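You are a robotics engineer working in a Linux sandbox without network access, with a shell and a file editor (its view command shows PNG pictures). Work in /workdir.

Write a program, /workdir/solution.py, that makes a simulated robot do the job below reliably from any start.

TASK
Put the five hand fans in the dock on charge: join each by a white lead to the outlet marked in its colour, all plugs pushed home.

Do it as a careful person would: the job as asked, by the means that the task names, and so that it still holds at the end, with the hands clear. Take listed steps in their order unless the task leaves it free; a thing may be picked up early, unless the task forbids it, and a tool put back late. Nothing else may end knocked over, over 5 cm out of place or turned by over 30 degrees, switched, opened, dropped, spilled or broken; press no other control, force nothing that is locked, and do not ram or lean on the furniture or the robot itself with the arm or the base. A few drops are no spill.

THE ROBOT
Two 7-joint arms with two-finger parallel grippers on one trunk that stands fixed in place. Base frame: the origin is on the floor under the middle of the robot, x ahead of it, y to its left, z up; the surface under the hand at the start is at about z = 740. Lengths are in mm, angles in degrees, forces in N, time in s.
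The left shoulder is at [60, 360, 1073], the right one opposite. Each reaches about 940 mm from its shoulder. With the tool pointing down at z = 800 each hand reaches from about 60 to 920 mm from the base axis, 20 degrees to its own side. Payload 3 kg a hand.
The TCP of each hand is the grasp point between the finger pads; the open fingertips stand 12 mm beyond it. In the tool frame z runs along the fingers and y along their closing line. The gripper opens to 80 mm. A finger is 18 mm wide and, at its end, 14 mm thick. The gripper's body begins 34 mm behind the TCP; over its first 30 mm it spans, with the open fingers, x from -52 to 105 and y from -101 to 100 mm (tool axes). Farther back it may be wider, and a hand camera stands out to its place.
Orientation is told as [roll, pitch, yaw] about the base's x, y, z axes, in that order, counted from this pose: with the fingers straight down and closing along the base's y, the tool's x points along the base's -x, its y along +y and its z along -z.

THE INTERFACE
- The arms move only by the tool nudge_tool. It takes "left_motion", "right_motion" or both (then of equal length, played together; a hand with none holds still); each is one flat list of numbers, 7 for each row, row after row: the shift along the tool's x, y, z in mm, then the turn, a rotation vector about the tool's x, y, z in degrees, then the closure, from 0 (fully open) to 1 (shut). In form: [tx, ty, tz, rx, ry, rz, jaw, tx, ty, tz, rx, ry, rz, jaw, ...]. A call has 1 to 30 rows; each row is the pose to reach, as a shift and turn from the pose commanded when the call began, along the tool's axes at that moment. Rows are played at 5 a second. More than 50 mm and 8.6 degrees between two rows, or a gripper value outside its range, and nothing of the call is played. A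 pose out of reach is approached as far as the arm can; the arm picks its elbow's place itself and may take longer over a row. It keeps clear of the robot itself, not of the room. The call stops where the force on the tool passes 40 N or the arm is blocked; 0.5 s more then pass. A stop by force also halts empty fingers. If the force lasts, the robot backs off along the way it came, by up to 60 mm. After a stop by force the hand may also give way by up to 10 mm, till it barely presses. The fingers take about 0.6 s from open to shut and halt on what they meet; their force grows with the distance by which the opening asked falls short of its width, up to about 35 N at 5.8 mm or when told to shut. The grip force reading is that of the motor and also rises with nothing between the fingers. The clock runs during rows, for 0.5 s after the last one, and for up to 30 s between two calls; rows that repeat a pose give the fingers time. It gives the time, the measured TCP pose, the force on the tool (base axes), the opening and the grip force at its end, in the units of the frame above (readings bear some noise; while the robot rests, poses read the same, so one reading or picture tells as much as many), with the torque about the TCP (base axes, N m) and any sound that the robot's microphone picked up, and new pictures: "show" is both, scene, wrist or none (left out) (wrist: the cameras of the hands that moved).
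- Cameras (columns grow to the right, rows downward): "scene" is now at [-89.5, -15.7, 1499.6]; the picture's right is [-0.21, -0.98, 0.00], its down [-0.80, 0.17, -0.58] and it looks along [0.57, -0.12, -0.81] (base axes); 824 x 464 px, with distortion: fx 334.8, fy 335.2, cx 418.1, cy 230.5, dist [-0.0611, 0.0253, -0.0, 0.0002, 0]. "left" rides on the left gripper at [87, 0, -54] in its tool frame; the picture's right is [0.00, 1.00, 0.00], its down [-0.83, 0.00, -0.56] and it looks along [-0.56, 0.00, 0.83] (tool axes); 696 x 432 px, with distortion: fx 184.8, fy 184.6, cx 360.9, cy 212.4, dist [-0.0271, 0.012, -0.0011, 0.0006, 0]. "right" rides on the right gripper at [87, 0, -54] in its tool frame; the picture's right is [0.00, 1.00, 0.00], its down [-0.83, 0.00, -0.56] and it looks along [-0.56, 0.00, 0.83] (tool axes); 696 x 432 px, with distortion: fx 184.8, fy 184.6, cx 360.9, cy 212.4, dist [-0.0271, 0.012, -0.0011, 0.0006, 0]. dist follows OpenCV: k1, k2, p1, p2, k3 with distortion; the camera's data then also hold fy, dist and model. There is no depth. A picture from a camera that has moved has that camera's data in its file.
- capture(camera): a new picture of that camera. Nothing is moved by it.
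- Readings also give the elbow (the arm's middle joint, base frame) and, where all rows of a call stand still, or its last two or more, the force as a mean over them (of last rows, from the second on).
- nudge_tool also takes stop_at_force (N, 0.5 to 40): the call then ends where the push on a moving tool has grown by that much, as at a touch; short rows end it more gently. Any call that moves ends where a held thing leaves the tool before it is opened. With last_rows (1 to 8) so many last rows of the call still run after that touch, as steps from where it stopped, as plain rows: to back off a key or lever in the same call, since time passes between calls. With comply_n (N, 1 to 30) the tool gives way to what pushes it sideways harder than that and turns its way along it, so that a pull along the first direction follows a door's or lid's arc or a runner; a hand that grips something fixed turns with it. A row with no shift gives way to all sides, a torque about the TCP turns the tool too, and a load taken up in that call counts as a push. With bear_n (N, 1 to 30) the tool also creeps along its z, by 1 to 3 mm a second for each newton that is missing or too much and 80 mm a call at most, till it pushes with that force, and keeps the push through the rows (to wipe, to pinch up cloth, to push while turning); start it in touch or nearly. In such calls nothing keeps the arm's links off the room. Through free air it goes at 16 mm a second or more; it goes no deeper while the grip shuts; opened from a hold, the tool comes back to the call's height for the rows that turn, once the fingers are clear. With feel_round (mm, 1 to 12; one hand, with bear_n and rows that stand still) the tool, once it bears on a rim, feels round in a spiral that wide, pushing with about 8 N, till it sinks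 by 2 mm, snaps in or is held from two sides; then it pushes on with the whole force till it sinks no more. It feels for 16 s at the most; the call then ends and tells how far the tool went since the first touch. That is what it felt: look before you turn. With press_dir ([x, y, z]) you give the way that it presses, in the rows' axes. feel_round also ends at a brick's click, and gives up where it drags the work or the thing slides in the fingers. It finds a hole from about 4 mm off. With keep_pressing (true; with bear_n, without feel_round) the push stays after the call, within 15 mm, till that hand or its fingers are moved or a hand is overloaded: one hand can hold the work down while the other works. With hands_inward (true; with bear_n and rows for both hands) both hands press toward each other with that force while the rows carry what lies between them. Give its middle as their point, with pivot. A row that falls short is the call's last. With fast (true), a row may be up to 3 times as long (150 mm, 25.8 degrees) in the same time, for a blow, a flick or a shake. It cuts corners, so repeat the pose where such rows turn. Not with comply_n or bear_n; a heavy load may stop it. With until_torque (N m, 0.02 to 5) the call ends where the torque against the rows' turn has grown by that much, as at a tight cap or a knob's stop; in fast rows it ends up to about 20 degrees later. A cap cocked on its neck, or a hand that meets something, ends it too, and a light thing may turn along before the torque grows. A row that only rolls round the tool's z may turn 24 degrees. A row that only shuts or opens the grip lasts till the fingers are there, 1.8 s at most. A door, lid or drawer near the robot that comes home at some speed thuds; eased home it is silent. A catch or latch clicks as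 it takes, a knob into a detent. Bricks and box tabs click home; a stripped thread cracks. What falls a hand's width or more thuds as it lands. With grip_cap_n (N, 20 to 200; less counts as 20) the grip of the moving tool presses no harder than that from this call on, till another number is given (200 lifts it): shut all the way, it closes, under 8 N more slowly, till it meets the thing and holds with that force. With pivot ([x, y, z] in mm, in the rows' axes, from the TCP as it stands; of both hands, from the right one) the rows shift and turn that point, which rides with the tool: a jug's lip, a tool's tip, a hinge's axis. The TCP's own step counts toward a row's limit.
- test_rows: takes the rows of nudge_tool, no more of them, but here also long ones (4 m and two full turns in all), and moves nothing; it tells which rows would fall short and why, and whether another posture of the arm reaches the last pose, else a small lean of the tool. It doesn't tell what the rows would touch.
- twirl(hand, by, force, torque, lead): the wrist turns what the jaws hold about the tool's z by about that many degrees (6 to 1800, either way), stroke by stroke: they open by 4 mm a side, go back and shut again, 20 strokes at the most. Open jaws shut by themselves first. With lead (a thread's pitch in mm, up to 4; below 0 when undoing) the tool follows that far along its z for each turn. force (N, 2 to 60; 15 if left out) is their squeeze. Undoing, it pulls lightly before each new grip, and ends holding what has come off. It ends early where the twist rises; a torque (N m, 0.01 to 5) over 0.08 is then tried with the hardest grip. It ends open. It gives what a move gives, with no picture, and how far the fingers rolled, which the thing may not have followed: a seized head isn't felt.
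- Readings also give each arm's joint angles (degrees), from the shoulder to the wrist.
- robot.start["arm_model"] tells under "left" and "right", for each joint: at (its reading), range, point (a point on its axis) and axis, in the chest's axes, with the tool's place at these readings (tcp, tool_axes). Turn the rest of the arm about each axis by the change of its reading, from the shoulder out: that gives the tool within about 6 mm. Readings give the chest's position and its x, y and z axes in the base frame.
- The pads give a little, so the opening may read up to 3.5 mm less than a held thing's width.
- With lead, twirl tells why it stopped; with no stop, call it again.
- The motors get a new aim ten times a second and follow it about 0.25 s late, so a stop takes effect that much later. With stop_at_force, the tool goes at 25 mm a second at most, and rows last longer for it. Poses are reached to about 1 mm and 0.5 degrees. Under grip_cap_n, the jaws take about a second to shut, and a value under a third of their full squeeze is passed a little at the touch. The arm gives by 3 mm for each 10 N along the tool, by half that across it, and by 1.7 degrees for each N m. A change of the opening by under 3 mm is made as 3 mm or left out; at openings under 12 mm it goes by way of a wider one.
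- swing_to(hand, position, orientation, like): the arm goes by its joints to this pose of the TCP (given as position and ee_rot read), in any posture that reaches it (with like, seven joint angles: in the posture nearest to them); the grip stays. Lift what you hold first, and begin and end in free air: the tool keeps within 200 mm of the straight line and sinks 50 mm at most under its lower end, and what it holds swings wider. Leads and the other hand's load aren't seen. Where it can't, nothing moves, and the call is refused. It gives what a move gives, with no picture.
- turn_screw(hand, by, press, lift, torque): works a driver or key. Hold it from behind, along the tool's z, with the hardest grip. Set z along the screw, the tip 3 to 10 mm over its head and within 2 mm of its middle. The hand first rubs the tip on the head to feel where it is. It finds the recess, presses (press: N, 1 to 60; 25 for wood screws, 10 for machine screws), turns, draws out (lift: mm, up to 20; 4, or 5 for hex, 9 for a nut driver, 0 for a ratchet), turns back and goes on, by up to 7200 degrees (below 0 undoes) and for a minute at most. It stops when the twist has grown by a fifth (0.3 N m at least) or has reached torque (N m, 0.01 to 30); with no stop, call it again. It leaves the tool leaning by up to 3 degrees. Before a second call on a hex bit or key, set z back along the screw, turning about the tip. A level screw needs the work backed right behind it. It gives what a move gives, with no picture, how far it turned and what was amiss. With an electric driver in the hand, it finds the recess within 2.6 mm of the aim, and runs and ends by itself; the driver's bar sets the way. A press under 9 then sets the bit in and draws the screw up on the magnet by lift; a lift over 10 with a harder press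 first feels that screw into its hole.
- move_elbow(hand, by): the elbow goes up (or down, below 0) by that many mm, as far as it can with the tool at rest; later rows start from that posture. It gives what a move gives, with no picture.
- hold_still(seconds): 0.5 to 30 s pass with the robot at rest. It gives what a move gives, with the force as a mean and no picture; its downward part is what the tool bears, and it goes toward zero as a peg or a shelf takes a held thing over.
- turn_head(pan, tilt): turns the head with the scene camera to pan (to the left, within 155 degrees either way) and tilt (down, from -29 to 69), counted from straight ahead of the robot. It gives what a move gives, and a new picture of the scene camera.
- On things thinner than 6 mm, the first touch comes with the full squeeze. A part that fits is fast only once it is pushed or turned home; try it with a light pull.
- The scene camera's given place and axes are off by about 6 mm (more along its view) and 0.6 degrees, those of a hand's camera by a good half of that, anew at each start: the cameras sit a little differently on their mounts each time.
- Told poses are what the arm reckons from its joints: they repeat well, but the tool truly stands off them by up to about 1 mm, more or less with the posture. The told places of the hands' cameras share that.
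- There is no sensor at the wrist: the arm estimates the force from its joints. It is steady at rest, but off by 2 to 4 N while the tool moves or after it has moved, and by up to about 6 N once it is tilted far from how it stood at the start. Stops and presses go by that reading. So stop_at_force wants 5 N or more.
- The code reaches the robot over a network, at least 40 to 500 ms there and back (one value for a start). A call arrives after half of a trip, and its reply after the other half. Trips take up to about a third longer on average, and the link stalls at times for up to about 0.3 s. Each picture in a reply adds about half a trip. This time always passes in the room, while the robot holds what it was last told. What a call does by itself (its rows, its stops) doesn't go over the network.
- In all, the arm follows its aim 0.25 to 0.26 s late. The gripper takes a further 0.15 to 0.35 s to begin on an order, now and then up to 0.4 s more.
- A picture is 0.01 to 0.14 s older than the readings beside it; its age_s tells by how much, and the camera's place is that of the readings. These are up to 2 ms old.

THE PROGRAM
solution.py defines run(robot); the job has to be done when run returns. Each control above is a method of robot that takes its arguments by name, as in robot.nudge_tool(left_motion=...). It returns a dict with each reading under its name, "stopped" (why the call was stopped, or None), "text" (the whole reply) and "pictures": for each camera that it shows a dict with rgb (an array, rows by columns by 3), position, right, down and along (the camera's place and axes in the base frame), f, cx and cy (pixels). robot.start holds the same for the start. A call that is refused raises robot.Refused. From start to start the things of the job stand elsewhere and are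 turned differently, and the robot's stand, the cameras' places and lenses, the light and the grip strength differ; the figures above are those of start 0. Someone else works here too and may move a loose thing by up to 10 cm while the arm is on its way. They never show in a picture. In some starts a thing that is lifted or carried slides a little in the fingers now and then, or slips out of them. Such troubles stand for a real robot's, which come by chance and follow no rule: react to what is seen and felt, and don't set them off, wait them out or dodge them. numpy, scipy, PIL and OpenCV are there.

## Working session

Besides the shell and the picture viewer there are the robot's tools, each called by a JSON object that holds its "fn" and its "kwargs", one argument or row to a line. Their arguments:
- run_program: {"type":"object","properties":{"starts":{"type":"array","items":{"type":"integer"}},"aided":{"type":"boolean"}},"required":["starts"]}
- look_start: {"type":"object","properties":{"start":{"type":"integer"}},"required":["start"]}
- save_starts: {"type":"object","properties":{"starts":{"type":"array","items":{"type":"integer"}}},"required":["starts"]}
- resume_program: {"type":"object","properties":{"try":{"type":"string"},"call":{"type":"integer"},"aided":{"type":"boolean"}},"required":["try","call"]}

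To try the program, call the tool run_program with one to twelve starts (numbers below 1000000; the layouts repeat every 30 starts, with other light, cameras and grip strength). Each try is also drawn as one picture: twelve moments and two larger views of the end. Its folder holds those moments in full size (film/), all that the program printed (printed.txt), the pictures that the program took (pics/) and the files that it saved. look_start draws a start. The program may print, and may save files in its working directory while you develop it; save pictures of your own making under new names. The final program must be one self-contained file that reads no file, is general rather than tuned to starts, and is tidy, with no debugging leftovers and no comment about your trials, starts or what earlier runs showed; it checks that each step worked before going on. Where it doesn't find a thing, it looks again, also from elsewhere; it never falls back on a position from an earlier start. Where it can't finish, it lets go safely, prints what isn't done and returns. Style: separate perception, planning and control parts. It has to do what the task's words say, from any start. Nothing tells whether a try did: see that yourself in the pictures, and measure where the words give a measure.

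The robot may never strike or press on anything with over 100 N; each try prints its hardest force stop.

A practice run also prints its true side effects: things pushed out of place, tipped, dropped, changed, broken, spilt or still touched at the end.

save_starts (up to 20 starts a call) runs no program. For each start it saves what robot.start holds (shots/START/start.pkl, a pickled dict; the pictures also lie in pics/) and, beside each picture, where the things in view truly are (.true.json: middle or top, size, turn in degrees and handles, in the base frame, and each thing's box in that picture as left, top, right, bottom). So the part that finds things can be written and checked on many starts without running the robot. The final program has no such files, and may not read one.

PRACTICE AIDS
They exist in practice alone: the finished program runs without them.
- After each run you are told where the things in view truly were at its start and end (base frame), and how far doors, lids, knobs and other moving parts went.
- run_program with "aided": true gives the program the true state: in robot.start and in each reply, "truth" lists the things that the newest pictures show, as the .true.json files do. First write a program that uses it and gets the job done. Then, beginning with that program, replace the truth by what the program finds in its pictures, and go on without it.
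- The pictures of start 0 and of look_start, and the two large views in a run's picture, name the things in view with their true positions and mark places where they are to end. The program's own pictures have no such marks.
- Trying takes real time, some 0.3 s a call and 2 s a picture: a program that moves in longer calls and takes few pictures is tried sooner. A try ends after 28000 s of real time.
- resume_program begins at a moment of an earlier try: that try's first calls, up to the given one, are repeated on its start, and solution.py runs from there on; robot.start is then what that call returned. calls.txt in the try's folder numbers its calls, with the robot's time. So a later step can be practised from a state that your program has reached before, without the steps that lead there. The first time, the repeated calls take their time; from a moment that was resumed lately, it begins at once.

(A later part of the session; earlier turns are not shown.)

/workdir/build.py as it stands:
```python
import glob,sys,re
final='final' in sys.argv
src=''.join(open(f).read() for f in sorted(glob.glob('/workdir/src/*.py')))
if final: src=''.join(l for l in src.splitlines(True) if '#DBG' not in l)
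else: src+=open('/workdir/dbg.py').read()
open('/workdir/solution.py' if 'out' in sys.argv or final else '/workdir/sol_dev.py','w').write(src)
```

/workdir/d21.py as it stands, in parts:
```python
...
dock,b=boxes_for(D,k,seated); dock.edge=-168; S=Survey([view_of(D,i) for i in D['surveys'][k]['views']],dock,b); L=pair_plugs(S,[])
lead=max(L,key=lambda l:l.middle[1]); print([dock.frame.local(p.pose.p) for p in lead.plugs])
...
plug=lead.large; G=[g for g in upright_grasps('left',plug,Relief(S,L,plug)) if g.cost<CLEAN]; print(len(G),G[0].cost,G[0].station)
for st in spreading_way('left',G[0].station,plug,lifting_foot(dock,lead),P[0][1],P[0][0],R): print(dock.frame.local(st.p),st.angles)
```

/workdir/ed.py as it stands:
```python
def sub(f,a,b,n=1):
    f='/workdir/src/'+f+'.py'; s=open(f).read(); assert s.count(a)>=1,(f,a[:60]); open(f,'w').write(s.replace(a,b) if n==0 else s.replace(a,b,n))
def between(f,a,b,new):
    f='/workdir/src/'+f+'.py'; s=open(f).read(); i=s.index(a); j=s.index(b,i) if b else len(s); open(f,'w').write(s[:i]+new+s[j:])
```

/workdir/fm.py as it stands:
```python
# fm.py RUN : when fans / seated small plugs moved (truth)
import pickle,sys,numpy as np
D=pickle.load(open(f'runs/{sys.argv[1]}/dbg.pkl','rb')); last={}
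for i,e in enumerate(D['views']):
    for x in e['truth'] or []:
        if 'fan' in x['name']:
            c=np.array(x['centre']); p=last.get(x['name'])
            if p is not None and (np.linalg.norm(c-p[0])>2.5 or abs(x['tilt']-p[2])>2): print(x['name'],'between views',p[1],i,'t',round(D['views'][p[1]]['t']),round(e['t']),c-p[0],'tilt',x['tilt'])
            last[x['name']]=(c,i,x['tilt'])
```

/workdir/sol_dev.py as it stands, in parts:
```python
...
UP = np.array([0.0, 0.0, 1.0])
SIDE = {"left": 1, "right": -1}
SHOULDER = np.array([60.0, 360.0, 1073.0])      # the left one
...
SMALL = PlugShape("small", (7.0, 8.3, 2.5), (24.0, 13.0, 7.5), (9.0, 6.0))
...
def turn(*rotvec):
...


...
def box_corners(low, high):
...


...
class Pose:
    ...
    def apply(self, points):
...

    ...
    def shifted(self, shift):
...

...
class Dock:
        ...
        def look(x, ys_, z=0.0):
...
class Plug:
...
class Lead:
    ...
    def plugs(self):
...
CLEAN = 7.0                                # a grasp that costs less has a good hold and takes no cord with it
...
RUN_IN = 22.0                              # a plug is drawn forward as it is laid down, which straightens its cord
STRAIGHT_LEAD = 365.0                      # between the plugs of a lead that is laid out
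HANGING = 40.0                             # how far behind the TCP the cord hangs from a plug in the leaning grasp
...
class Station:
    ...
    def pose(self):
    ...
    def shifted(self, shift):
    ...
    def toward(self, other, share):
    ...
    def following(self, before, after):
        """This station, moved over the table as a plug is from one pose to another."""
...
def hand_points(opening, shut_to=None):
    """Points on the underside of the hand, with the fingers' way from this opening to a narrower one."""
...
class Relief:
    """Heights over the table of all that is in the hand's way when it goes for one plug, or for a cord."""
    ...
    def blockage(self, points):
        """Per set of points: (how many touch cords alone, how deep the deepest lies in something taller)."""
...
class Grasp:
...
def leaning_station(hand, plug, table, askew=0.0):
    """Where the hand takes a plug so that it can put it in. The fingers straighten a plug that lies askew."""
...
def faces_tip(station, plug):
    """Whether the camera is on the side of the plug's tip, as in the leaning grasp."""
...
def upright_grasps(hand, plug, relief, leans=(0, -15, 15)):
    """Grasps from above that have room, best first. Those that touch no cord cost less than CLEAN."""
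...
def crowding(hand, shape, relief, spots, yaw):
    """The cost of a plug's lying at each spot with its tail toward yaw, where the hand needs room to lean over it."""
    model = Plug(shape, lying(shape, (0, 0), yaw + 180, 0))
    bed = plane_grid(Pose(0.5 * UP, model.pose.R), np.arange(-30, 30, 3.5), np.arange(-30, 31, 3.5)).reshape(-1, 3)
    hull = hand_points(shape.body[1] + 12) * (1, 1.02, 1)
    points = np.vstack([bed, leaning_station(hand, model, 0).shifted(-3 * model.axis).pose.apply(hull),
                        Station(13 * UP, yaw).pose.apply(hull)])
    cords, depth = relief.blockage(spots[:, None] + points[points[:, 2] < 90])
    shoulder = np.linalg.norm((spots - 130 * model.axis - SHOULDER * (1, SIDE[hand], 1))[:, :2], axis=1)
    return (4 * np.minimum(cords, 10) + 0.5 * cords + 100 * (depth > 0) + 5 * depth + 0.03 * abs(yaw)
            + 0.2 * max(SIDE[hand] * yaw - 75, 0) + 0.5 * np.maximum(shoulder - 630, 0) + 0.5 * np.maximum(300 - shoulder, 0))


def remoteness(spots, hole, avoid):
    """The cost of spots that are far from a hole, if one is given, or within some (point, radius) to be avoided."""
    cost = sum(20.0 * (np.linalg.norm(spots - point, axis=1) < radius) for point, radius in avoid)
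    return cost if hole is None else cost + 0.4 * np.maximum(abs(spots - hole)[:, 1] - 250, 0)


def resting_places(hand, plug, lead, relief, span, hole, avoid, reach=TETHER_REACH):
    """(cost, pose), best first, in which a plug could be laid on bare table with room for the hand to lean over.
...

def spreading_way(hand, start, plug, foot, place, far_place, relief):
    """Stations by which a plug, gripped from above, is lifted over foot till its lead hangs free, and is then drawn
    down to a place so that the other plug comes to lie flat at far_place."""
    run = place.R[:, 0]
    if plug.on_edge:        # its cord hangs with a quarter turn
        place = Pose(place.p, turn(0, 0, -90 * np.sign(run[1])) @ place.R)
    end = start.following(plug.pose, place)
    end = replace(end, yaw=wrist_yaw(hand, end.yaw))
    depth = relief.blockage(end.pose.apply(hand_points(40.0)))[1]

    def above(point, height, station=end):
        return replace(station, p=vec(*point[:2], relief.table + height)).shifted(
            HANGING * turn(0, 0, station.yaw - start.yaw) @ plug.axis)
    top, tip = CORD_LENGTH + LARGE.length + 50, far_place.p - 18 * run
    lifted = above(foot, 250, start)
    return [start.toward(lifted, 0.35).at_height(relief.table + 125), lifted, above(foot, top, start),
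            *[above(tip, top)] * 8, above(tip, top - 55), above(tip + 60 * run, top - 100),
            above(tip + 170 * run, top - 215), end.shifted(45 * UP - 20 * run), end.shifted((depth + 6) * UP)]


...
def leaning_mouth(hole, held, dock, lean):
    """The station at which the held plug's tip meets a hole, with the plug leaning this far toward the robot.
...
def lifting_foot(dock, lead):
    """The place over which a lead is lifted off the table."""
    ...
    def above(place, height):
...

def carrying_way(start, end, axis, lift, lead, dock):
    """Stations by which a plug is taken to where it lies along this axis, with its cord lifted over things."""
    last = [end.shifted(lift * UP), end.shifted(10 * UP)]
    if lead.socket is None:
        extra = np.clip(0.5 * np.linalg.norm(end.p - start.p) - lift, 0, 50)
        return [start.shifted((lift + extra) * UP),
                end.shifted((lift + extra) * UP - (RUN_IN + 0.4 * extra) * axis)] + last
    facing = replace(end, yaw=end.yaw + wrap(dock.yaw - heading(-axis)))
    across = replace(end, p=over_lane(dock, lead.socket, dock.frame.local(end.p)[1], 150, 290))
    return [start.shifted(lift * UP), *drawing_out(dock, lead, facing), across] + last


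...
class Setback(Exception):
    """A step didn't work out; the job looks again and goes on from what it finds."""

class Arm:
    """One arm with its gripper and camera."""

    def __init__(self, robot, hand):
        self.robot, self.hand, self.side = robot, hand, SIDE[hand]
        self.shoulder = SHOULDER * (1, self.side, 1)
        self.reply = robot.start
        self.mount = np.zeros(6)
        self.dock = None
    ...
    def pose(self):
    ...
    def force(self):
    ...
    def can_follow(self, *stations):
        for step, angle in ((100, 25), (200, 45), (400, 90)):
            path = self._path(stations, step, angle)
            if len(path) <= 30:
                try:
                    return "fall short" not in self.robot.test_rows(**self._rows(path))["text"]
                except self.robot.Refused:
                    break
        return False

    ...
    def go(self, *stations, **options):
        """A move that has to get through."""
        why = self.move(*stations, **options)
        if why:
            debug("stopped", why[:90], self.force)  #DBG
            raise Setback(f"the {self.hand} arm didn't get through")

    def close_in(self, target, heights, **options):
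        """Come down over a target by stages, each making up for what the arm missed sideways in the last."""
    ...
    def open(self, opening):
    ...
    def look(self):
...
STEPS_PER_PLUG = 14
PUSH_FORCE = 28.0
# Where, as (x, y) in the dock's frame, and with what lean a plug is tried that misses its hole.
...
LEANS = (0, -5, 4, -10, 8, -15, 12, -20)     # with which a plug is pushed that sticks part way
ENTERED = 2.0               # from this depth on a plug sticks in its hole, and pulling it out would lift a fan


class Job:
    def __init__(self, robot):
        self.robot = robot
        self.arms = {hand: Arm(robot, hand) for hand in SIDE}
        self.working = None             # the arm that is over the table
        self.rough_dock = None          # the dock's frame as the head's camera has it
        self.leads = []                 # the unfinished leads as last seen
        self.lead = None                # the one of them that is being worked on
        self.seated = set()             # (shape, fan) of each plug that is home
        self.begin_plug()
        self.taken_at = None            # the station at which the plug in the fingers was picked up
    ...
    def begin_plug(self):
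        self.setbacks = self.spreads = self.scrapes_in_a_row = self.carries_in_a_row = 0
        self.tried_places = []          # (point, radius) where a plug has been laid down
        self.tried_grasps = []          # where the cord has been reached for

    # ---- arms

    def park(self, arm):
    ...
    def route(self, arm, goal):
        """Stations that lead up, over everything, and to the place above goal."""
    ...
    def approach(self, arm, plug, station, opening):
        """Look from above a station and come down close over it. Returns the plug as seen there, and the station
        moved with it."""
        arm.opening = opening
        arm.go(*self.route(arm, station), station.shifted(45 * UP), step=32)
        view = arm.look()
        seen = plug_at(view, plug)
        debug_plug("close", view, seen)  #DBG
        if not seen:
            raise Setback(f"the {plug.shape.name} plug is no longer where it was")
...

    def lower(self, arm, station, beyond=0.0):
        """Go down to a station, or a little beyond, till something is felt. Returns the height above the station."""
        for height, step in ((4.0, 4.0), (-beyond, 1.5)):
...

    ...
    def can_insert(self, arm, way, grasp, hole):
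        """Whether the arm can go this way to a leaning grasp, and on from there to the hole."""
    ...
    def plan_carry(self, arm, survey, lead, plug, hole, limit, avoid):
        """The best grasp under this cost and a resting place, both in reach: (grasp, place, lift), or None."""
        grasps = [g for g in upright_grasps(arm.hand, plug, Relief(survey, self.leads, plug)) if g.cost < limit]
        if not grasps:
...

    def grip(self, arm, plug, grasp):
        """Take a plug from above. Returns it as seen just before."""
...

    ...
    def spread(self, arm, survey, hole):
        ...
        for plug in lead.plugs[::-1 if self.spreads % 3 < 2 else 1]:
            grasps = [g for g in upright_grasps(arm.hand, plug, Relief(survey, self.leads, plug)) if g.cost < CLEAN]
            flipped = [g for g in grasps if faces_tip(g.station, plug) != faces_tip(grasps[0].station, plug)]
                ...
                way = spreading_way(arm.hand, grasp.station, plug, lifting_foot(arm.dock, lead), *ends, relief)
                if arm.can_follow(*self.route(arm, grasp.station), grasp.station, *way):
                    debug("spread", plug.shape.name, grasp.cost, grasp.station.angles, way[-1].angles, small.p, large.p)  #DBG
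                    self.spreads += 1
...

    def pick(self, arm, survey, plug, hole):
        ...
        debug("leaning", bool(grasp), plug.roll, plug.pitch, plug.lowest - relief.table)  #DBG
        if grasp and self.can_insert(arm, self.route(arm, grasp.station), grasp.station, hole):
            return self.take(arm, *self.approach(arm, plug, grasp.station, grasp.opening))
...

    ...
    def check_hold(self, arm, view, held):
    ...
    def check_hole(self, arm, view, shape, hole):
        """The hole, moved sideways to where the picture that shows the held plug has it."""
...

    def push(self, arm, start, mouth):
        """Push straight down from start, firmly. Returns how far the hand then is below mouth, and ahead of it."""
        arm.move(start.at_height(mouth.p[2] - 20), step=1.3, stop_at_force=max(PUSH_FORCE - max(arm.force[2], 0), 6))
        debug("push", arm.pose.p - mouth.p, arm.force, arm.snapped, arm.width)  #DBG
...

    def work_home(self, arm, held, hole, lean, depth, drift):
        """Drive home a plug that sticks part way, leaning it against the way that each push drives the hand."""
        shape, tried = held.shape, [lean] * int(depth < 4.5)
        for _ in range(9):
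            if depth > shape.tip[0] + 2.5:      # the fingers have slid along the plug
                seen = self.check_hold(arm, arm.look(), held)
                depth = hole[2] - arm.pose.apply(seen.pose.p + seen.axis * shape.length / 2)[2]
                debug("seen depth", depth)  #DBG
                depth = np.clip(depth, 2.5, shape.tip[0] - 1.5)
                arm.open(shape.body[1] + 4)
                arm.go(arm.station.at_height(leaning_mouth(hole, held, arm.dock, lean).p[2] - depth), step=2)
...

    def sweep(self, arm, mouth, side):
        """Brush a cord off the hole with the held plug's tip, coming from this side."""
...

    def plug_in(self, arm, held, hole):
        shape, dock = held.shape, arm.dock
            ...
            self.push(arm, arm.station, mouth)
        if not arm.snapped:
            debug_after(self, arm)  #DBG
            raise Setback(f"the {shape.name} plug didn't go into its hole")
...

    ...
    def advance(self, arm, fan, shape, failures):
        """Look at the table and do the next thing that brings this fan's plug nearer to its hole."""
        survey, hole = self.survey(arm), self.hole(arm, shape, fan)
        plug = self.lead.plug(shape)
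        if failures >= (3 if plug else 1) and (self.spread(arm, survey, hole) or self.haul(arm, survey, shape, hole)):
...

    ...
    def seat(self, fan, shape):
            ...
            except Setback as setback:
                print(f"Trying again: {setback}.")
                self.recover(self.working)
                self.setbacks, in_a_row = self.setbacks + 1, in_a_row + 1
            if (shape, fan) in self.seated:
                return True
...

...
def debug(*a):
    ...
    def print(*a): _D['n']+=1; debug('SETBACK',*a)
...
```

```bash
cd /workdir; cat > e9.py <<'EOF'
from ed import *
between('h_job','PUSH_FORCE = 28.0','LEANS = ','''FEELING_FORCE, PUSH_FORCE = 15.0, 28.0      # a firm push beside the hole would turn the plug in the fingers
# Where, as (x, y) in the dock's frame, and with what lean a plug is tried that misses its hole.
SEARCH_PATTERN = [(0, 0, 0), (1.5, 0, 0), (-1.5, 0, 0), (3.0, 0, 3), (-3.0, 0, -3), (0, 1.3, 0), (0, -1.3, 0),
                  (4.5, 0, 3), (-1.5, 0, -9), (1.5, 1.3, 0), (1.5, -1.3, 0), (-1.5, 1.3, -2), (-1.5, -1.3, -2),
                  (6.0, 0, 3), (-4.5, 0, -7), (7.5, 0, 3), (-6.0, 0, -11)]
''')
between('h_job','ENTERED = ','\n\nclass Job','')
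sub('h_job','''    def push(self, arm, start, mouth):
        """Push straight down from start, firmly. Returns''','''    def push(self, arm, start, mouth, force=PUSH_FORCE):
        """Push straight down from start. Returns''')
sub('h_job','max(PUSH_FORCE - max(arm.force[2], 0), 6)','max(force - max(arm.force[2], 0), 6)')
sub('h_job','''leaning it against the way that each push drives the hand."""''','''leaning it against the way that each push drives the hand.

        It is never pulled out, as that would lift a fan."""''')
between('h_job','''                seen = self.check_hold(arm, arm.look(), held)
                depth = hole[2]''','                arm.open(shape.body[1] + 4)','''                depth = 3.5
''')
between('h_job','    def plug_in(self','        if not arm.snapped:\n            debug_after','''    def find_hole(self, arm, held, hole):
        """Feel round till the held plug's tip goes in. Returns (place, lean, depth, drift) after a firm push."""
        forward, left, _ = arm.dock.frame.R.T
        trials, sides, face = list(SEARCH_PATTERN), [left, -left, -forward], 0.3
        while trials:
            x, y, lean = trials[0]
            place = hole + x * forward + y * left
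            mouth = leaning_mouth(place, held, arm.dock, lean)
            debug("aim", trials[0])  #DBG
            depth, drift = self.push(arm, arm.close_in(mouth, (4, 2.5)), mouth, FEELING_FORCE)
            if arm.snapped or depth > face + 0.9:
                depth, drift = self.push(arm, arm.station, mouth)
                if arm.snapped or depth > face + 1.9:
                    return place, lean, depth, drift
            arm.go(arm.station.shifted((max(depth, 0) + 4) * UP), step=3, rest=0)
            if depth < -2 and sides:
                self.sweep(arm, mouth, sides.pop(0))
            else:
                trials.pop(0)
                face = max(depth, -1.0)
        return None

    def plug_in(self, arm, held, hole):
        shape, view = held.shape, arm.look()
        held, hole = self.check_hold(arm, view, held), self.check_hole(arm, view, shape, hole)
        arm.close_in(leaning_mouth(hole, held, arm.dock, 0), (22, 9))
        arm.snapped = False
        entry = self.find_hole(arm, held, hole)
        if entry and not arm.snapped:
            self.work_home(arm, held, *entry)
''')
sub('h_job','''            if arm.snapped or depth > face + 0.9:
                depth, drift = self.push(arm, arm.station, mouth)
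''','''            if arm.snapped or depth > face + 0.9:
                if not arm.snapped or depth < held.shape.tip[0] - 1:
                    depth, drift = self.push(arm, arm.station, mouth)
''')
# blocked grasps
sub('g_ctl','class Arm:','''class Blocked(Setback):
    """An arm didn't get through."""


class Arm:''')
sub('g_ctl','raise Setback(f"the {self.hand} arm didn\'t get through")','raise Blocked(f"the {self.hand} arm didn\'t get through")')
sub('g_ctl','((100, 25), (200, 45), (400, 90))','((30, 10), (45, 14), (65, 18), (100, 25), (200, 45), (400, 90))')
sub('h_job','''        self.tried_grasps = []          # where the cord has been reached for
''','''        self.tried_grasps = []          # where the cord has been reached for
        self.approached = None          # (hand, station) of the grasp that is under way
        self.blocked = []               # such grasps in the course of which an arm didn't get through
''')
sub('h_job','''        arm.opening = opening
        arm.go(*self.route(arm, station), station.shifted(45''','''        arm.opening, self.approached = opening, (arm.hand, station)
        arm.go(*self.route(arm, station), station.shifted(45''')
sub('h_job','''    def lower(self''','''    def untried(self, arm, grasp):
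        """Whether this grasp is unlike those that the arm couldn't see through."""
        return not any(hand == arm.hand and np.linalg.norm(station.p - grasp.station.p) < 25
                       and np.linalg.norm(station.angles - grasp.station.angles) < 40 for hand, station in self.blocked)

    def best_grasps(self, arm, survey, plug, limit):
        """The best grasp from above under this cost, and the best with the hand the other way round."""
        grasps = [grasp for grasp in upright_grasps(arm.hand, plug, Relief(survey, self.leads, plug))
                  if grasp.cost < limit and self.untried(arm, grasp)]
        flipped = [g for g in grasps if faces_tip(g.station, plug) != faces_tip(grasps[0].station, plug)]
        return grasps[:1] + flipped[:1]

    def lower(self''')
between('h_job','        grasps = [g for g in upright_grasps(arm.hand, plug, Relief(survey, self.leads, plug)) if g.cost < limit]','    def grip(self','''        grasps = self.best_grasps(arm, survey, plug, limit)
        if not grasps:
            return None
        relief = Relief(survey, self.leads, plug, with_own_cord=False)
        places = resting_places(arm.hand, plug, lead, relief, (arm.dock.edge + 26, 60), hole, self.tried_places + avoid)
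        places = [place for cost, place in places[:8] if cost < places[0][0] + 40 + 20 * self.setbacks]
        for grasp, place in itertools.product(grasps, places):
            start, end = grasp.station, grasp.station.following(plug.pose, place)
            leaning = leaning_station(arm.hand, Plug(plug.shape, place), relief.table)
            if faces_tip(start, plug) and abs(end.yaw - leaning.yaw) > 90:
                continue
            lift = carrying_height(grasp, end, place.R[:, 0], relief)
            way = carrying_way(start, end, place.R[:, 0], lift, lead, arm.dock)
            if arm.can_follow(*self.route(arm, start), start, *way, leaning.shifted(40 * UP), leaning):
                return grasp, place, lift
        return None

''')
sub('f_plan','def carrying_way(','''def carrying_height(grasp, end, axis, relief):
    """How far a plug is lifted so that it and the hand clear all that lies on their way."""
    hull = np.vstack([hand_points(grasp.opening), box_corners((-33, -9, 0), (33, 9, 14))])
    behind = end.shifted(-RUN_IN * axis)
    swept = [a.toward(b, share).pose.apply(hull) for a, b in ((grasp.station, behind), (behind, end))
             for share in np.linspace(0, 1, 16)]
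    return relief.blockage(np.vstack(swept))[1] + 22


def carrying_way(''')
between('h_job','            grasps = [g for g in upright_grasps(arm.hand, plug, Relief(survey, self.leads, plug)) if g.cost < CLEAN]','                if arm.can_follow(*self.route(arm, grasp.station), grasp.station, *way):\n                    debug("spread"','''            for (small, large), grasp in itertools.product(places, self.best_grasps(arm, survey, plug, CLEAN)):
                ends = (small, large) if plug.shape is SMALL else (large, small)
                crosswise = plug.on_edge != (self.spreads == 1 and lead.plugs[0].on_edge)
                way = spreading_way(arm.hand, grasp.station, plug, lifting_foot(arm.dock, lead), *ends, crosswise, relief)
''')
between('f_plan','def spreading_way(','    end = start.following(','''def spreading_way(hand, start, plug, foot, place, far_place, crosswise, relief):
    """Stations by which a plug, gripped from above, is lifted over foot till its lead hangs free, and is then drawn
    down to a place so that the other plug comes to lie at far_place. Held crosswise, it gives that one a quarter turn."""
    run = place.R[:, 0]
    if crosswise:
        place = Pose(place.p, turn(0, 0, -90 * np.sign(run[1])) @ place.R)
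''')
sub('f_plan','far_place.p - 18 * run','far_place.p - 50 * run')
sub('f_plan','''*[above(tip, top)] * 8, above(tip, top - 55), above(tip + 60 * run, top - 100),
            above(tip + 170 * run, top - 215), end.shifted(45 * UP - 20 * run),''','''*[above(tip, top)] * 8, above(tip, top - 45), above(tip + 80 * run, top - 85),
            above(tip + 210 * run, top - 190), end.shifted(45 * UP - 20 * run),''')
sub('f_plan','STRAIGHT_LEAD = 365.0','STRAIGHT_LEAD = 385.0')
sub('h_job','if grasp and self.can_insert(','if grasp and self.untried(arm, grasp) and self.can_insert(')
sub('h_job','''                print(f"Trying again: {setback}.")
''','''                print(f"Trying again: {setback}.")
                if isinstance(setback, Blocked) and self.approached:
                    self.blocked.append(self.approached)
''')
sub('h_job','''        survey, hole = self.survey(arm), self.hole(arm, shape, fan)
''','''        self.approached = None
        survey, hole = self.survey(arm), self.hole(arm, shape, fan)
''')
between('f_plan','    shoulder = np.linalg.norm((spots - 130','def remoteness','''    wrist, upright = (np.linalg.norm((spots - back * model.axis - SHOULDER * (1, SIDE[hand], 1))[:, :2], axis=1)
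                      for back in (130, 0))
    strain = np.maximum(wrist - 630, 0) + np.maximum(300 - wrist, 0) + np.maximum(275 - upright, 0)
    return (4 * np.minimum(cords, 10) + 0.5 * cords + 100 * (depth > 0) + 5 * depth + 0.5 * strain + 0.03 * abs(yaw)
            + 0.2 * max(SIDE[hand] * yaw - 75, 0))


''')
EOF
python3 e9.py; python3 build.py out; python3 build.py; python3 -c "import sol_dev"; sed -i 's/P\[0\]\[0\],R)/P[0][0],False,R)/' d21.py; python3 d21.py | tail -6
```

```text
[-110.    235.    411.99] [90.15  0.    0.  ]
[-110.    235.    366.99] [90.15  0.    0.  ]
[-110.    155.    326.99] [90.15  0.    0.  ]
[-110.     25.    221.99] [90.15  0.    0.  ]
[-110.  -140.    24.2] [90.15  0.    0.  ]
[-110.  -160.   -14.8] [90.15  0.    0.  ]
```

{"fn": "run_program", "kwargs": {
  "starts": [21,22,23,24,25],
  "aided": true
}}

```text
start 21: the program ran to its end; ended at 1327 s after 674 calls; force stops 2, the hardest at 40 N; side effects: none; picture: runs/046_start21/film.png
truly, at the start (base frame, mm): white lead middle [434.0, 217.0, 742.0]; large plug middle [484.0, 119.0, 744.0], turned -145.0 degrees; small plug middle [515.0, 142.0, 744.0], turned -145.0 degrees; white lead middle [453.0, 228.0, 744.0]; large plug middle [402.0, 129.0, 745.0], turned 164.0 degrees; small plug middle [437.0, 119.0, 744.0], turned 167.0 degrees; white lead middle [406.0, -128.0, 742.0]; large plug middle [420.0, -18.0, 744.0], turned -17.0 degrees; small plug middle [456.0, -29.0, 744.0], turned -17.0 degrees; white lead middle [492.0, -335.0, 742.0]; large plug middle [483.0, -224.0, 744.0], turned -5.0 degrees; small plug middle [521.0, -228.0, 744.0], turned -5.0 degrees; white lead middle [351.0, -364.0, 740.0]; large plug middle [391.0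, -260.0, 744.0], turned -31.0 degrees; small plug middle [423.0, -280.0, 744.0], turned -31.0 degrees; yellow hand fan middle [647.0, 160.0, 769.0], turned -90.0 degrees
truly, at the end (base frame, mm): white lead middle [586.0, 87.0, 796.0]; large plug middle [520.0, 30.0, 788.0], turned 90.0 degrees; small plug middle [638.0, 49.0, 794.0], turned 91.0 degrees; white lead middle [567.0, 105.0, 809.0]; large plug middle [520.0, -15.0, 788.0], turned 89.0 degrees; small plug middle [637.0, 160.0, 794.0], turned 91.0 degrees; white lead middle [587.0, -25.0, 797.0]; large plug middle [520.0, -60.0, 788.0], turned -90.0 degrees; small plug middle [636.0, -60.0, 794.0], turned 90.0 degrees; white lead middle [602.0, -199.0, 806.0]; large plug middle [520.0, -106.0, 788.0], turned -90.0 degrees; small plug middle [637.0, -280.0, 794.0], turned 89.0 degrees; white lead middle [584.0, -209.0, 793.0]; large plug middle [519.0, -150.0, 788.0], turned 90.0 degrees; small plug middle [637.0, -170.0, 794.0], turned 90.0 degrees
seated 10 setbacks 0

start 22: the program ran to its end; ended at 1108 s after 628 calls; force stops 1, the hardest at 40 N; side effects: none; picture: runs/046_start22/film.png
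truly, at the start (base frame, mm): white lead middle [535.0, 239.0, 742.0]; large plug middle [524.0, 129.0, 744.0], turned -176.0 degrees; small plug middle [561.0, 131.0, 744.0], turned -176.0 degrees; white lead middle [439.0, 241.0, 742.0]; large plug middle [440.0, 130.0, 744.0], turned -170.0 degrees; small plug middle [478.0, 137.0, 744.0], turned -170.0 degrees; white lead middle [445.0, -145.0, 742.0]; large plug middle [471.0, -37.0, 744.0], turned -23.0 degrees; small plug middle [506.0, -52.0, 744.0], turned -23.0 degrees; white lead middle [553.0, -333.0, 742.0]; large plug middle [535.0, -222.0, 744.0], turned 1.0 degrees; small plug middle [572.0, -226.0, 744.0], turned -1.0 degrees; white lead middle [532.0, -402.0, 743.0]; large plug middle [454.0, -308.0, 744.0], turned 27.0 degrees; small plug middle [490.0, -319.0, 744.0], turned 55.0 degrees; yellow hand fan middle [697.0, 160.0, 769.0], turned -90.0 degrees
truly, at the end (base frame, mm): white lead middle [648.0, 83.0, 804.0]; large plug middle [570.0, -15.0, 788.0], turned -89.0 degrees; small plug middle [688.0, 160.0, 794.0], turned 91.0 degrees; white lead middle [636.0, 87.0, 797.0]; large plug middle [569.0, 30.0, 788.0], turned 91.0 degrees; small plug middle [687.0, 50.0, 794.0], turned 92.0 degrees; white lead middle [648.0, -119.0, 808.0]; large plug middle [571.0, -60.0, 788.0], turned 90.0 degrees; small plug middle [686.0, -60.0, 794.0], turned 89.0 degrees; white lead middle [668.0, -176.0, 812.0]; large plug middle [571.0, -105.0, 788.0], turned -90.0 degrees; small plug middle [687.0, -280.0, 794.0], turned 90.0 degrees; white lead middle [649.0, -145.0, 807.0]; large plug middle [571.0, -150.0, 788.0], turned -90.0 degrees; small plug middle [687.0, -170.0, 794.0], turned 89.0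 degrees
seated 10 setbacks 1

start 23: the program ran to its end; ended at 1072 s after 644 calls; force stops 1, the hardest at 40 N; side effects: none; picture: runs/046_start23/film.png
truly, at the start (base frame, mm): white lead middle [560.0, 232.0, 742.0]; large plug middle [526.0, 126.0, 744.0], turned 172.0 degrees; small plug middle [564.0, 121.0, 744.0], turned 172.0 degrees; white lead middle [448.0, 167.0, 742.0]; large plug middle [456.0, 56.0, 744.0], turned -166.0 degrees; small plug middle [493.0, 65.0, 744.0], turned -166.0 degrees; white lead middle [469.0, -167.0, 742.0]; large plug middle [461.0, -56.0, 744.0], turned -6.0 degrees; small plug middle [499.0, -60.0, 744.0], turned -6.0 degrees; white lead middle [561.0, -421.0, 742.0]; large plug middle [538.0, -312.0, 744.0], turned 2.0 degrees; small plug middle [576.0, -311.0, 744.0], turned 2.0 degrees; white lead middle [540.0, -479.0, 743.0]; large plug middle [475.0, -390.0, 744.0], turned 28.0 degrees; small plug middle [507.0, -373.0, 744.0], turned 23.0 degrees; orange hand fan middle [697.0, -330.0, 769.0], turned -90.0 degrees
truly, at the end (base frame, mm): white lead middle [617.0, 49.0, 809.0]; large plug middle [570.0, -65.0, 788.0], turned 90.0 degrees; small plug middle [686.0, 110.0, 794.0], turned 91.0 degrees; white lead middle [637.0, 37.0, 796.0]; large plug middle [569.0, -20.0, 788.0], turned 90.0 degrees; small plug middle [687.0, -1.0, 794.0], turned 91.0 degrees; white lead middle [645.0, -168.0, 809.0]; large plug middle [570.0, -110.0, 788.0], turned 90.0 degrees; small plug middle [688.0, -110.0, 794.0], turned 89.0 degrees; white lead middle [673.0, -223.0, 820.0]; large plug middle [570.0, -155.0, 788.0], turned -90.0 degrees; small plug middle [687.0, -330.0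, 794.0], turned 91.0 degrees; white lead middle [648.0, -256.0, 797.0]; large plug middle [569.0, -200.0, 788.0], turned 90.0 degrees; small plug middle [687.0, -219.0, 794.0], turned 89.0 degrees
seated 10 setbacks 1

start 24: the program ran to its end; ended at 1513 s after 734 calls; force stops 0; side effects: none; picture: runs/046_start24/film.png
truly, at the start (base frame, mm): white lead middle [577.0, 367.0, 742.0]; large plug middle [529.0, 267.0, 744.0], turned 164.0 degrees; small plug middle [565.0, 257.0, 744.0], turned 164.0 degrees; white lead middle [468.0, 317.0, 742.0]; large plug middle [441.0, 210.0, 744.0], turned 176.0 degrees; small plug middle [478.0, 207.0, 744.0], turned 176.0 degrees; white lead middle [425.0, -71.0, 742.0]; large plug middle [467.0, 32.0, 744.0], turned -32.0 degrees; small plug middle [500.0, 12.0, 744.0], turned -32.0 degrees; white lead middle [574.0, -246.0, 742.0]; large plug middle [538.0, -144.0, 744.0], turned 16.0 degrees; small plug middle [575.0, -133.0, 744.0], turned 16.0 degrees; white lead middle [483.0, -285.0, 742.0]; large plug middle [451.0, -179.0, 744.0], turned 7.0 degrees; small plug middle [488.0, -174.0, 744.0], turned 7.0 degrees; yellow hand fan middle [697.0, 260.0, 769.0], turned -90.0 degrees
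truly, at the end (base frame, mm): white lead middle [656.0, 170.0, 821.0]; large plug middle [570.0, 85.0, 788.0], turned -89.0 degrees; small plug middle [687.0, 260.0, 794.0], turned 91.0 degrees; white lead middle [637.0, 187.0, 797.0]; large plug middle [569.0, 130.0, 788.0], turned 90.0 degrees; small plug middle [688.0, 150.0, 794.0], turned 91.0 degrees; white lead middle [622.0, -3.0, 808.0]; large plug middle [570.0, 40.0, 788.0], turned 89.0 degrees; small plug middle [687.0, 40.0, 794.0], turned 89.0 degrees; white lead middle [657.0, -92.0, 818.0]; large plug middle [571.0, -5.0, 788.0], turned -90.0 degrees; small plug middle [687.0, -180.0, 794.0], turned 90.0 degrees; white lead middle [637.0, -107.0, 798.0]; large plug middle [570.0, -50.0, 788.0], turned 90.0 degrees; small plug middle [687.0, -70.0, 794.0], turned 90.0 degrees
seated 10 setbacks 3

start 25: the program ran to its end; ended at 1381 s after 671 calls; force stops 1, the hardest at 40 N; side effects: none; picture: runs/046_start25/film.png
truly, at the start (base frame, mm): white lead middle [579.0, 254.0, 742.0]; large plug middle [536.0, 152.0, 744.0], turned 167.0 degrees; small plug middle [573.0, 143.0, 744.0], turned 167.0 degrees; white lead middle [444.0, 282.0, 742.0]; large plug middle [446.0, 172.0, 744.0], turned -169.0 degrees; small plug middle [483.0, 178.0, 744.0], turned -169.0 degrees; white lead middle [426.0, -138.0, 742.0]; large plug middle [466.0, -34.0, 744.0], turned -31.0 degrees; small plug middle [499.0, -54.0, 744.0], turned -31.0 degrees; white lead middle [549.0, -385.0, 742.0]; large plug middle [533.0, -275.0, 744.0], turned -1.0 degrees; small plug middle [571.0, -276.0, 744.0], turned -1.0 degrees; white lead middle [462.0, -378.0, 742.0]; large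 plug middle [452.0, -267.0, 744.0], turned -5.0 degrees; small plug middle [490.0, -270.0, 744.0], turned -5.0 degrees; orange hand fan middle [697.0, -280.0, 769.0], turned -90.0 degrees
truly, at the end (base frame, mm): white lead middle [657.0, 70.0, 821.0]; large plug middle [570.0, -15.0, 788.0], turned -90.0 degrees; small plug middle [687.0, 159.0, 794.0], turned 90.0 degrees; white lead middle [639.0, 87.0, 797.0]; large plug middle [570.0, 30.0, 788.0], turned 90.0 degrees; small plug middle [688.0, 49.0, 794.0], turned 91.0 degrees; white lead middle [649.0, -118.0, 808.0]; large plug middle [571.0, -60.0, 788.0], turned 89.0 degrees; small plug middle [687.0, -60.0, 795.0], turned 89.0 degrees; white lead middle [658.0, -194.0, 818.0]; large plug middle [570.0, -105.0, 788.0], turned -90.0 degrees; small plug middle [687.0, -280.0, 794.0], turned 90.0 degrees; white lead middle [649.0, -207.0, 798.0]; large plug middle [570.0, -150.0, 788.0], turned 90.0 degrees; small plug middle [688.0, -169.0, 794.0], turned 89.0 degrees
seated 10 setbacks 0
```

```bash
cd /workdir; cp -r src src_046; python3 st2.py 046; for s in 21 22 23 24 25; do python3 fm.py 046_start$s; done; grep -h -B1 "SETB" runs/046_start*/log.txt | cut -c1-200; grep -c "spread\|haul" runs/046_start*/log.txt;  grep -h -B1 "40 N" runs/04[56]_start*/log.txt | grep -v "40 N" | cut -c1-100 | grep -v "^--"
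```

```text
046_start21 243 s e  0.6 -1.3 0.  t 1 (0,0,0) -0/3.2 -1/7.5*
046_start21 336 l e -0.4 -1.6 -0.9 t 1 (0,0,0) -1/6.2 -1/10.9*
046_start21 427 s e  0.4 -0. -0.7 t 1 (0,0,0) -0/2.9 -0/6.8*
046_start21 582 l e 0.9 0.1 1.6 t 8 (0,0,0) -0/2.9 -0/6.2 0/7.1 -0/8.8*
046_start21 680 s e -0.6 -1.6 -0.4 t 2 (0,0,0) -0/5.9* -0/8.7*
046_start21 780 l e  0.6 -1.6 2.  t 4 (0,0,0) 1/3.7 0/6.8 0/8.3*
046_start21 886 s e  0.9 0.5 -0.7 t 2 (0,0,0) 0/3.0 -0/6.5*
046_start21 1037 l e  1.7 -0.4 -0.5 t 2 (0,0,0) 0/2.2 -0/8.1*
046_start21 1186 s e  0.8 -1.1 -0.4 t 1 (0,0,0) -0/4.0* -0/6.5*
046_start21 1283 l e  1.4 -0.2 0.5 t 1 (0,0,0) 0/6.5* 0/8.1*
046_start22 166 s e  0. -0.3 0.3 t 4 (0,0,0) -0/3.2 -0/7.0*
046_start22 284 l e  0.8 -0.5 0.3 t 3 (0,0,0) 0/-1.3 (1.5,0,0) 1/2.5 0/7.5*
046_start22 369 s e 0.6 0.1 0.3 t 4 (0,0,0) -0/-0.1 (1.5,0,0) 0/2.2 1/4.7*
046_start22 457 l e  0.9 -0.4 0.3 t 4 (0,0,0) 0/4.5 -0/8.6*
046_start22 551 s e  0.1 -0.1 0.2 t 4 (0,0,0) 0/2.5 1/6.5*
046_start22 650 l e  0.9 -0. 1.2 t 10 (0,0,0) 0/0.1 (1.5,0,0) 0/0.1 (-1.5,0,0) 0/-0.2 (3.0,0,3) 1/2.8 0/8.8*
046_start22 794 s e  0.5 -0.2 -0.7 t 1 (0,0,0) 1/3.3 1/7.2*
046_start22 860 l e  0.9 -0.8 -0.4 t 2 (0,0,0) 1/5.1 1/9.4*
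046_start22 1001 s e -0. -0.8 0.9 t 4 (0,0,0) 0/1.0 (1.5,0,0) -0/3.2 0/7.5*
046_start22 1071 l e  1. 0.6 -0.1 t 3 (0,0,0) 1/4.6 -0/8.7*
046_start23 156 s e -1.4 1.1 -0.3 t 0 (0,0,0) -0/4.3 0/7.7*
046_start23 240 l e  0.4 1.2 -0.2 t 1 (0,0,0) 1/6.3* 0/8.2*
046_start23 320 s e 1.6 1.2 1.1 t 2 (0,0,0) 0/0.3 (1.5,0,0) -0/2.0 2/4.2 1/7.2*
046_start23 436 l e 1.9 1.6 2.8 t 3 (0,0,0) 0/3.4 0/8.1*
046_start23 507 s e -0.4 1.3 -0.4 t 4 (0,0,0) -0/3.2 0/7.2*
046_start23 586 l e 0.1 1.2 1.9 t 3 (0,0,0) -0/3.5 -0/8.0*
046_start23 660 s e 1.4 1.7 1.1 t 3 (0,0,0) 0/-0.1 (1.5,0,0) 0/-0.2 (-1.5,0,0) 0/2.4 0/7.6*
046_start23 838 l e 1.8 1.2 0.9 t 1 (0,0,0) 0/3.7 0/8.4*
046_start23 978 s e -0.9 1.3 -0.  t 5 (0,0,0) 0/3.3 1/7.7*
046_start23 1036 l e  0.1 1.4 -0.1 t 4 (0,0,0) 0/4.5 -0/8.2*
046_start24 188 s e 0.4 0.3 0.4 t 1 (0,0,0) -0/2.0 -1/7.1*
046_start24 589 l e  0.2 -0.4 1.7 t 4 (0,0,0) 1/4.0 1/8.7*
046_start24 678 s e -0.1 -0.1 -0.9 t 1 (0,0,0) 0/2.5 1/6.6*
046_start24 776 l e  1.2 -0.8 1.  t 6 (0,0,0) 0/1.3 -0/1.6 (1.5,0,0) -1/3.5 -1/8.6*
046_start24 875 s e -0.4 -0.1 0.2 t 1 (0,0,0) 1/2.7 0/6.9*
046_start24 968 l e  1. -0.2 1.3 t 3 (0,0,0) -0/3.9 -0/8.3*
046_start24 1124 s e -0.2 0.1 -0.6 t 0 (0,0,0) -0/3.7 0/7.2*
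046_start24 1217 l e  1.3 -0.2 1.  t 5 (0,0,0) -0/-0.3 (1.5,0,0) 1/4.8 0/9.2*
046_start24 1380 s e  0.1 -0.6 0.4 t 0 (0,0,0) -0/2.5 0/7.3*
046_start24 1471 l e  1. -0.9 1.9 t 4 (0,0,0) 1/3.9 1/8.7*
046_start25 189 s e -0.4 -0.4 0.2 t 1 (0,0,0) 0/0.7 (1.5,0,0) -0/0.5 (-1.5,0,0) -0/0.3 (3.0,0,3) -1/3.0
046_start25 308 l e  0.9 0.4 -0.4 t 1 (0,0,0) -0/3.6 -0/9.2*
046_start25 403 s e  0. -1. -0.4 t 2 (0,0,0) 1/0.5 (1.5,0,0) -0/3.3 1/7.2*
046_start25 568 l e  0.4 -0.5 -0.3 t 2 (0,0,0) 0/4.4 0/9.2*
046_start25 657 s e -0.4 -0.9 0.4 t 1 (0,0,0) 0/2.3 0/6.8*
046_start25 814 l e 0.7 0.1 1.2 t 2 (0,0,0) 1/3.8 0/8.2*
046_start25 975 s e -0.2 -0.4 0.2 t 1 (0,0,0) 0/3.4 0/7.4*
046_start25 1072 l e  0.4 -0.9 1.  t 5 (0,0,0) 1/0.1 (1.5,0,0) 0/4.7 -0/9.3*
046_start25 1236 s e -0.4 -0.9 0.6 t 1 (0,0,0) 0/3.2 1/7.3*
046_start25 1332 l e -0.1 -0.7 1.4 t 4 (0,0,0) 0/4.7 0/9.5*
[199]   leads [-79,-258 -115,-248 d3c] [-91,195 -129,188 d11c] [2,-166 -34,-161 d14c] [-8,189 -46,187 d19c] *[- - d60]
[199] SETBACK Trying again: the large plug isn't in sight.
--
[363]   leads [7,-200 -30,-201 d13c] [-63,-262 -94,-278 d15c] [-5,229 -43,234 d29c] *[- - d60]
[363] SETBACK Trying again: the large plug isn't in sight.
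--
[264] stopped out of reach [1.9 1.8 1.9]
[264] SETBACK Trying again: the right arm didn't get through.
--
[346] grip 8.4
[346] SETBACK Trying again: the fingers didn't shut cleanly on the large plug.
--
[437]   leads [-81,-214 -119,-219 d18c] [-91,165 -129,168 d4c] [-4,215 -41,225 d7c] [4,-172 -31,-184 d84] [-138,59 - d60] *[- - d60]
[437] SETBACK Trying again: the large plug isn't in sight.
runs/046_start21/log.txt:1
runs/046_start22/log.txt:1
runs/046_start23/log.txt:1
runs/046_start24/log.txt:3
runs/046_start25/log.txt:2
[630] lean 4
[1614] down 1.96 [-0.3  0.9 -0.9]
[539] haul 10.0 2.71 [373.9 216.8 752.5] -10.49 [297.3 130.7 745. ] 90.0
[395] close 46 s[515. 142. 744.] h-55 r0 p-0 s0.92 e[-0.3  0.1 -0.3] tilt90
[647] close 70 s[ 423. -280.  745.] h59 r0 p0 s0.92 e[ 1.   0.4 -0.8] tilt90
[340] close 47 s[477. 136. 745.] h-80 r0 p-0 s0.94 e[-0.5  0.8 -0.8] tilt90
[120] down -0.06 [ 0.1 -1.3  4. ]
[220] push [-0.9  0.5 -3. ] [-0.3  0.   1.4] False 12.2
```

{"fn": "run_program", "kwargs": {
  "starts": [26,27,28,29],
  "aided": true
}}

```text
start 26: the program ran to its end; ended at 2768 s after 1837 calls; force stops 0; side effects: none; picture: runs/047_start26/film.png
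truly, at the start (base frame, mm): white lead middle [380.0, 321.0, 745.0]; large plug middle [377.0, 209.0, 744.0], turned -178.0 degrees; small plug middle [415.0, 217.0, 744.0], turned -174.0 degrees; white lead middle [351.0, 312.0, 743.0]; large plug middle [290.0, 220.0, 744.0], turned 160.0 degrees; small plug middle [325.0, 203.0, 744.0], turned 157.0 degrees; white lead middle [261.0, -14.0, 742.0]; large plug middle [294.0, 92.0, 744.0], turned -27.0 degrees; small plug middle [328.0, 75.0, 744.0], turned -27.0 degrees; white lead middle [429.0, -277.0, 742.0]; large plug middle [385.0, -178.0, 744.0], turned 20.0 degrees; small plug middle [420.0, -165.0, 744.0], turned 20.0 degrees; white lead middle [336.0, -281.0, 742.0]; large plug middle [299.0, -176.0, 744.0], turned 10.0 degrees; small plug middle [336.0, -169.0, 744.0], turned 10.0 degrees; orange hand fan middle [547.0, -180.0, 769.0], turned -90.0 degrees
truly, at the end (base frame, mm): white lead middle [449.0, 206.0, 784.0]; large plug middle [420.0, 130.0, 788.0], turned -90.0 degrees; small plug middle [390.0, 253.0, 748.0], turned 44.0 degrees; white lead middle [455.0, 181.0, 806.0]; large plug middle [420.0, 85.0, 788.0], turned 89.0 degrees; small plug middle [535.0, 259.0, 794.0], turned 90.0 degrees; white lead middle [487.0, 76.0, 797.0]; large plug middle [420.0, 40.0, 788.0], turned -90.0 degrees; small plug middle [538.0, 40.0, 794.0], turned 90.0 degrees; white lead middle [466.0, -125.0, 809.0]; large plug middle [420.0, -5.0, 788.0], turned 90.0 degrees; small plug middle [537.0, -180.0, 794.0], turned 91.0 degrees; white lead middle [488.0, -108.0, 798.0]; large plug middle [420.0, -50.0, 788.0], turned 90.0 degrees; small plug middle [536.0, -70.0, 794.0], turned 90.0 degrees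; yellow hand fan middle [546.0, 260.0, 769.0], turned -90.0 degrees
seated 10 setbacks 7

start 27: the program ran to its end; ended at 1630 s after 939 calls; force stops 0; side effects: none; picture: runs/047_start27/film.png
truly, at the start (base frame, mm): white lead middle [568.0, 282.0, 743.0]; large plug middle [585.0, 173.0, 744.0], turned -161.0 degrees; small plug middle [621.0, 185.0, 744.0], turned -160.0 degrees; white lead middle [517.0, 266.0, 742.0]; large plug middle [500.0, 154.0, 744.0], turned 179.0 degrees; small plug middle [536.0, 161.0, 744.0], turned -175.0 degrees; white lead middle [562.0, -180.0, 742.0]; large plug middle [513.0, -80.0, 744.0], turned 16.0 degrees; small plug middle [549.0, -69.0, 744.0], turned 16.0 degrees; white lead middle [618.0, -336.0, 742.0]; large plug middle [580.0, -231.0, 745.0], turned 10.0 degrees; small plug middle [617.0, -225.0, 744.0], turned 10.0 degrees; white lead middle [598.0, -433.0, 742.0]; large plug middle [525.0, -349.0, 744.0], turned 31.0 degrees; small plug middle [558.0, -330.0, 744.0], turned 31.0 degrees; orange hand fan middle [747.0, -280.0, 769.0], turned -90.0 degrees
truly, at the end (base frame, mm): white lead middle [667.0, 104.0, 810.0]; large plug middle [620.0, -15.0, 789.0], turned 89.0 degrees; small plug middle [738.0, 159.0, 794.0], turned 91.0 degrees; white lead middle [686.0, 87.0, 796.0]; large plug middle [619.0, 30.0, 788.0], turned 90.0 degrees; small plug middle [737.0, 49.0, 794.0], turned 91.0 degrees; white lead middle [700.0, -117.0, 809.0]; large plug middle [621.0, -60.0, 788.0], turned 90.0 degrees; small plug middle [737.0, -60.0, 794.0], turned 90.0 degrees; white lead middle [602.0, -300.0, 742.0]; large plug middle [546.0, -188.0, 744.0], turned 19.0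 degrees; small plug middle [618.0, -200.0, 744.0], turned 19.0 degrees; white lead middle [688.0, -207.0, 799.0]; large plug middle [620.0, -150.0, 788.0], turned 90.0 degrees; small plug middle [737.0, -170.0, 794.0], turned 89.0 degrees
seated 8 setbacks 14

start 28: the program ran to its end; ended at 1537 s after 818 calls; force stops 3, the hardest at 40 N; side effects: none; picture: runs/047_start28/film.png
truly, at the start (base frame, mm): white lead middle [465.0, 333.0, 742.0]; large plug middle [426.0, 232.0, 744.0], turned 162.0 degrees; small plug middle [462.0, 220.0, 744.0], turned 162.0 degrees; white lead middle [366.0, 287.0, 742.0]; large plug middle [331.0, 182.0, 744.0], turned 171.0 degrees; small plug middle [368.0, 176.0, 744.0], turned 171.0 degrees; white lead middle [369.0, -47.0, 742.0]; large plug middle [342.0, 60.0, 744.0], turned 4.0 degrees; small plug middle [380.0, 63.0, 744.0], turned 4.0 degrees; white lead middle [439.0, -271.0, 742.0]; large plug middle [422.0, -162.0, 744.0], turned -1.0 degrees; small plug middle [460.0, -162.0, 744.0], turned -1.0 degrees; white lead middle [353.0, -287.0, 742.0]; large plug middle [339.0, -177.0, 744.0], turned -3.0 degrees; small plug middle [377.0, -179.0, 744.0], turned -3.0 degrees; yellow hand fan middle [597.0, 260.0, 769.0], turned -90.0 degrees
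truly, at the end (base frame, mm): white lead middle [515.0, 203.0, 808.0]; large plug middle [470.0, 85.0, 788.0], turned 90.0 degrees; small plug middle [586.0, 260.0, 794.0], turned 91.0 degrees; white lead middle [536.0, 187.0, 796.0]; large plug middle [469.0, 130.0, 788.0], turned 90.0 degrees; small plug middle [588.0, 150.0, 794.0], turned 92.0 degrees; white lead middle [559.0, 0.0, 797.0]; large plug middle [472.0, 40.0, 789.0], turned 90.0 degrees; small plug middle [587.0, 40.0, 794.0], turned 89.0 degrees; white lead middle [550.0, -100.0, 805.0]; large plug middle [470.0, -5.0, 788.0], turned -91.0 degrees; small plug middle [588.0, -179.0, 794.0], turned 88.0 degrees; white lead middle [537.0, -107.0, 799.0]; large plug middle [469.0, -50.0, 788.0], turned 90.0 degrees; small plug middle [587.0, -70.0, 794.0], turned 89.0 degrees
seated 10 setbacks 0

start 29: the program ran to its end; ended at 1305 s after 665 calls; force stops 0; side effects: none; picture: runs/047_start29/film.png
truly, at the start (base frame, mm): white lead middle [544.0, 402.0, 742.0]; large plug middle [529.0, 292.0, 744.0], turned -178.0 degrees; small plug middle [567.0, 294.0, 744.0], turned -178.0 degrees; white lead middle [450.0, 382.0, 742.0]; large plug middle [451.0, 271.0, 744.0], turned -170.0 degrees; small plug middle [488.0, 277.0, 744.0], turned -170.0 degrees; white lead middle [507.0, 95.0, 742.0]; large plug middle [463.0, 195.0, 744.0], turned 19.0 degrees; small plug middle [499.0, 208.0, 744.0], turned 19.0 degrees; white lead middle [522.0, -188.0, 742.0]; large plug middle [531.0, -77.0, 744.0], turned -15.0 degrees; small plug middle [568.0, -86.0, 744.0], turned -15.0 degrees; white lead middle [490.0, -288.0, 743.0]; large plug middle [442.0, -186.0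, 744.0], turned 15.0 degrees; small plug middle [480.0, -179.0, 744.0], turned 17.0 degrees; yellow hand fan middle [697.0, 310.0, 769.0], turned -90.0 degrees
truly, at the end (base frame, mm): white lead middle [658.0, 224.0, 818.0]; large plug middle [571.0, 135.0, 788.0], turned -89.0 degrees; small plug middle [688.0, 310.0, 794.0], turned 91.0 degrees; white lead middle [636.0, 237.0, 797.0]; large plug middle [569.0, 180.0, 788.0], turned 90.0 degrees; small plug middle [688.0, 200.0, 794.0], turned 91.0 degrees; white lead middle [635.0, 116.0, 798.0]; large plug middle [570.0, 90.0, 788.0], turned -91.0 degrees; small plug middle [687.0, 90.0, 794.0], turned 90.0 degrees; white lead middle [653.0, -50.0, 805.0]; large plug middle [570.0, 45.0, 788.0], turned -90.0 degrees; small plug middle [687.0, -129.0, 794.0], turned 89.0 degrees; white lead middle [639.0, -57.0, 799.0]; large plug middle [570.0, 0.0, 788.0], turned 89.0 degrees; small plug middle [686.0, -20.0, 794.0], turned 89.0 degrees
seated 10 setbacks 0
```

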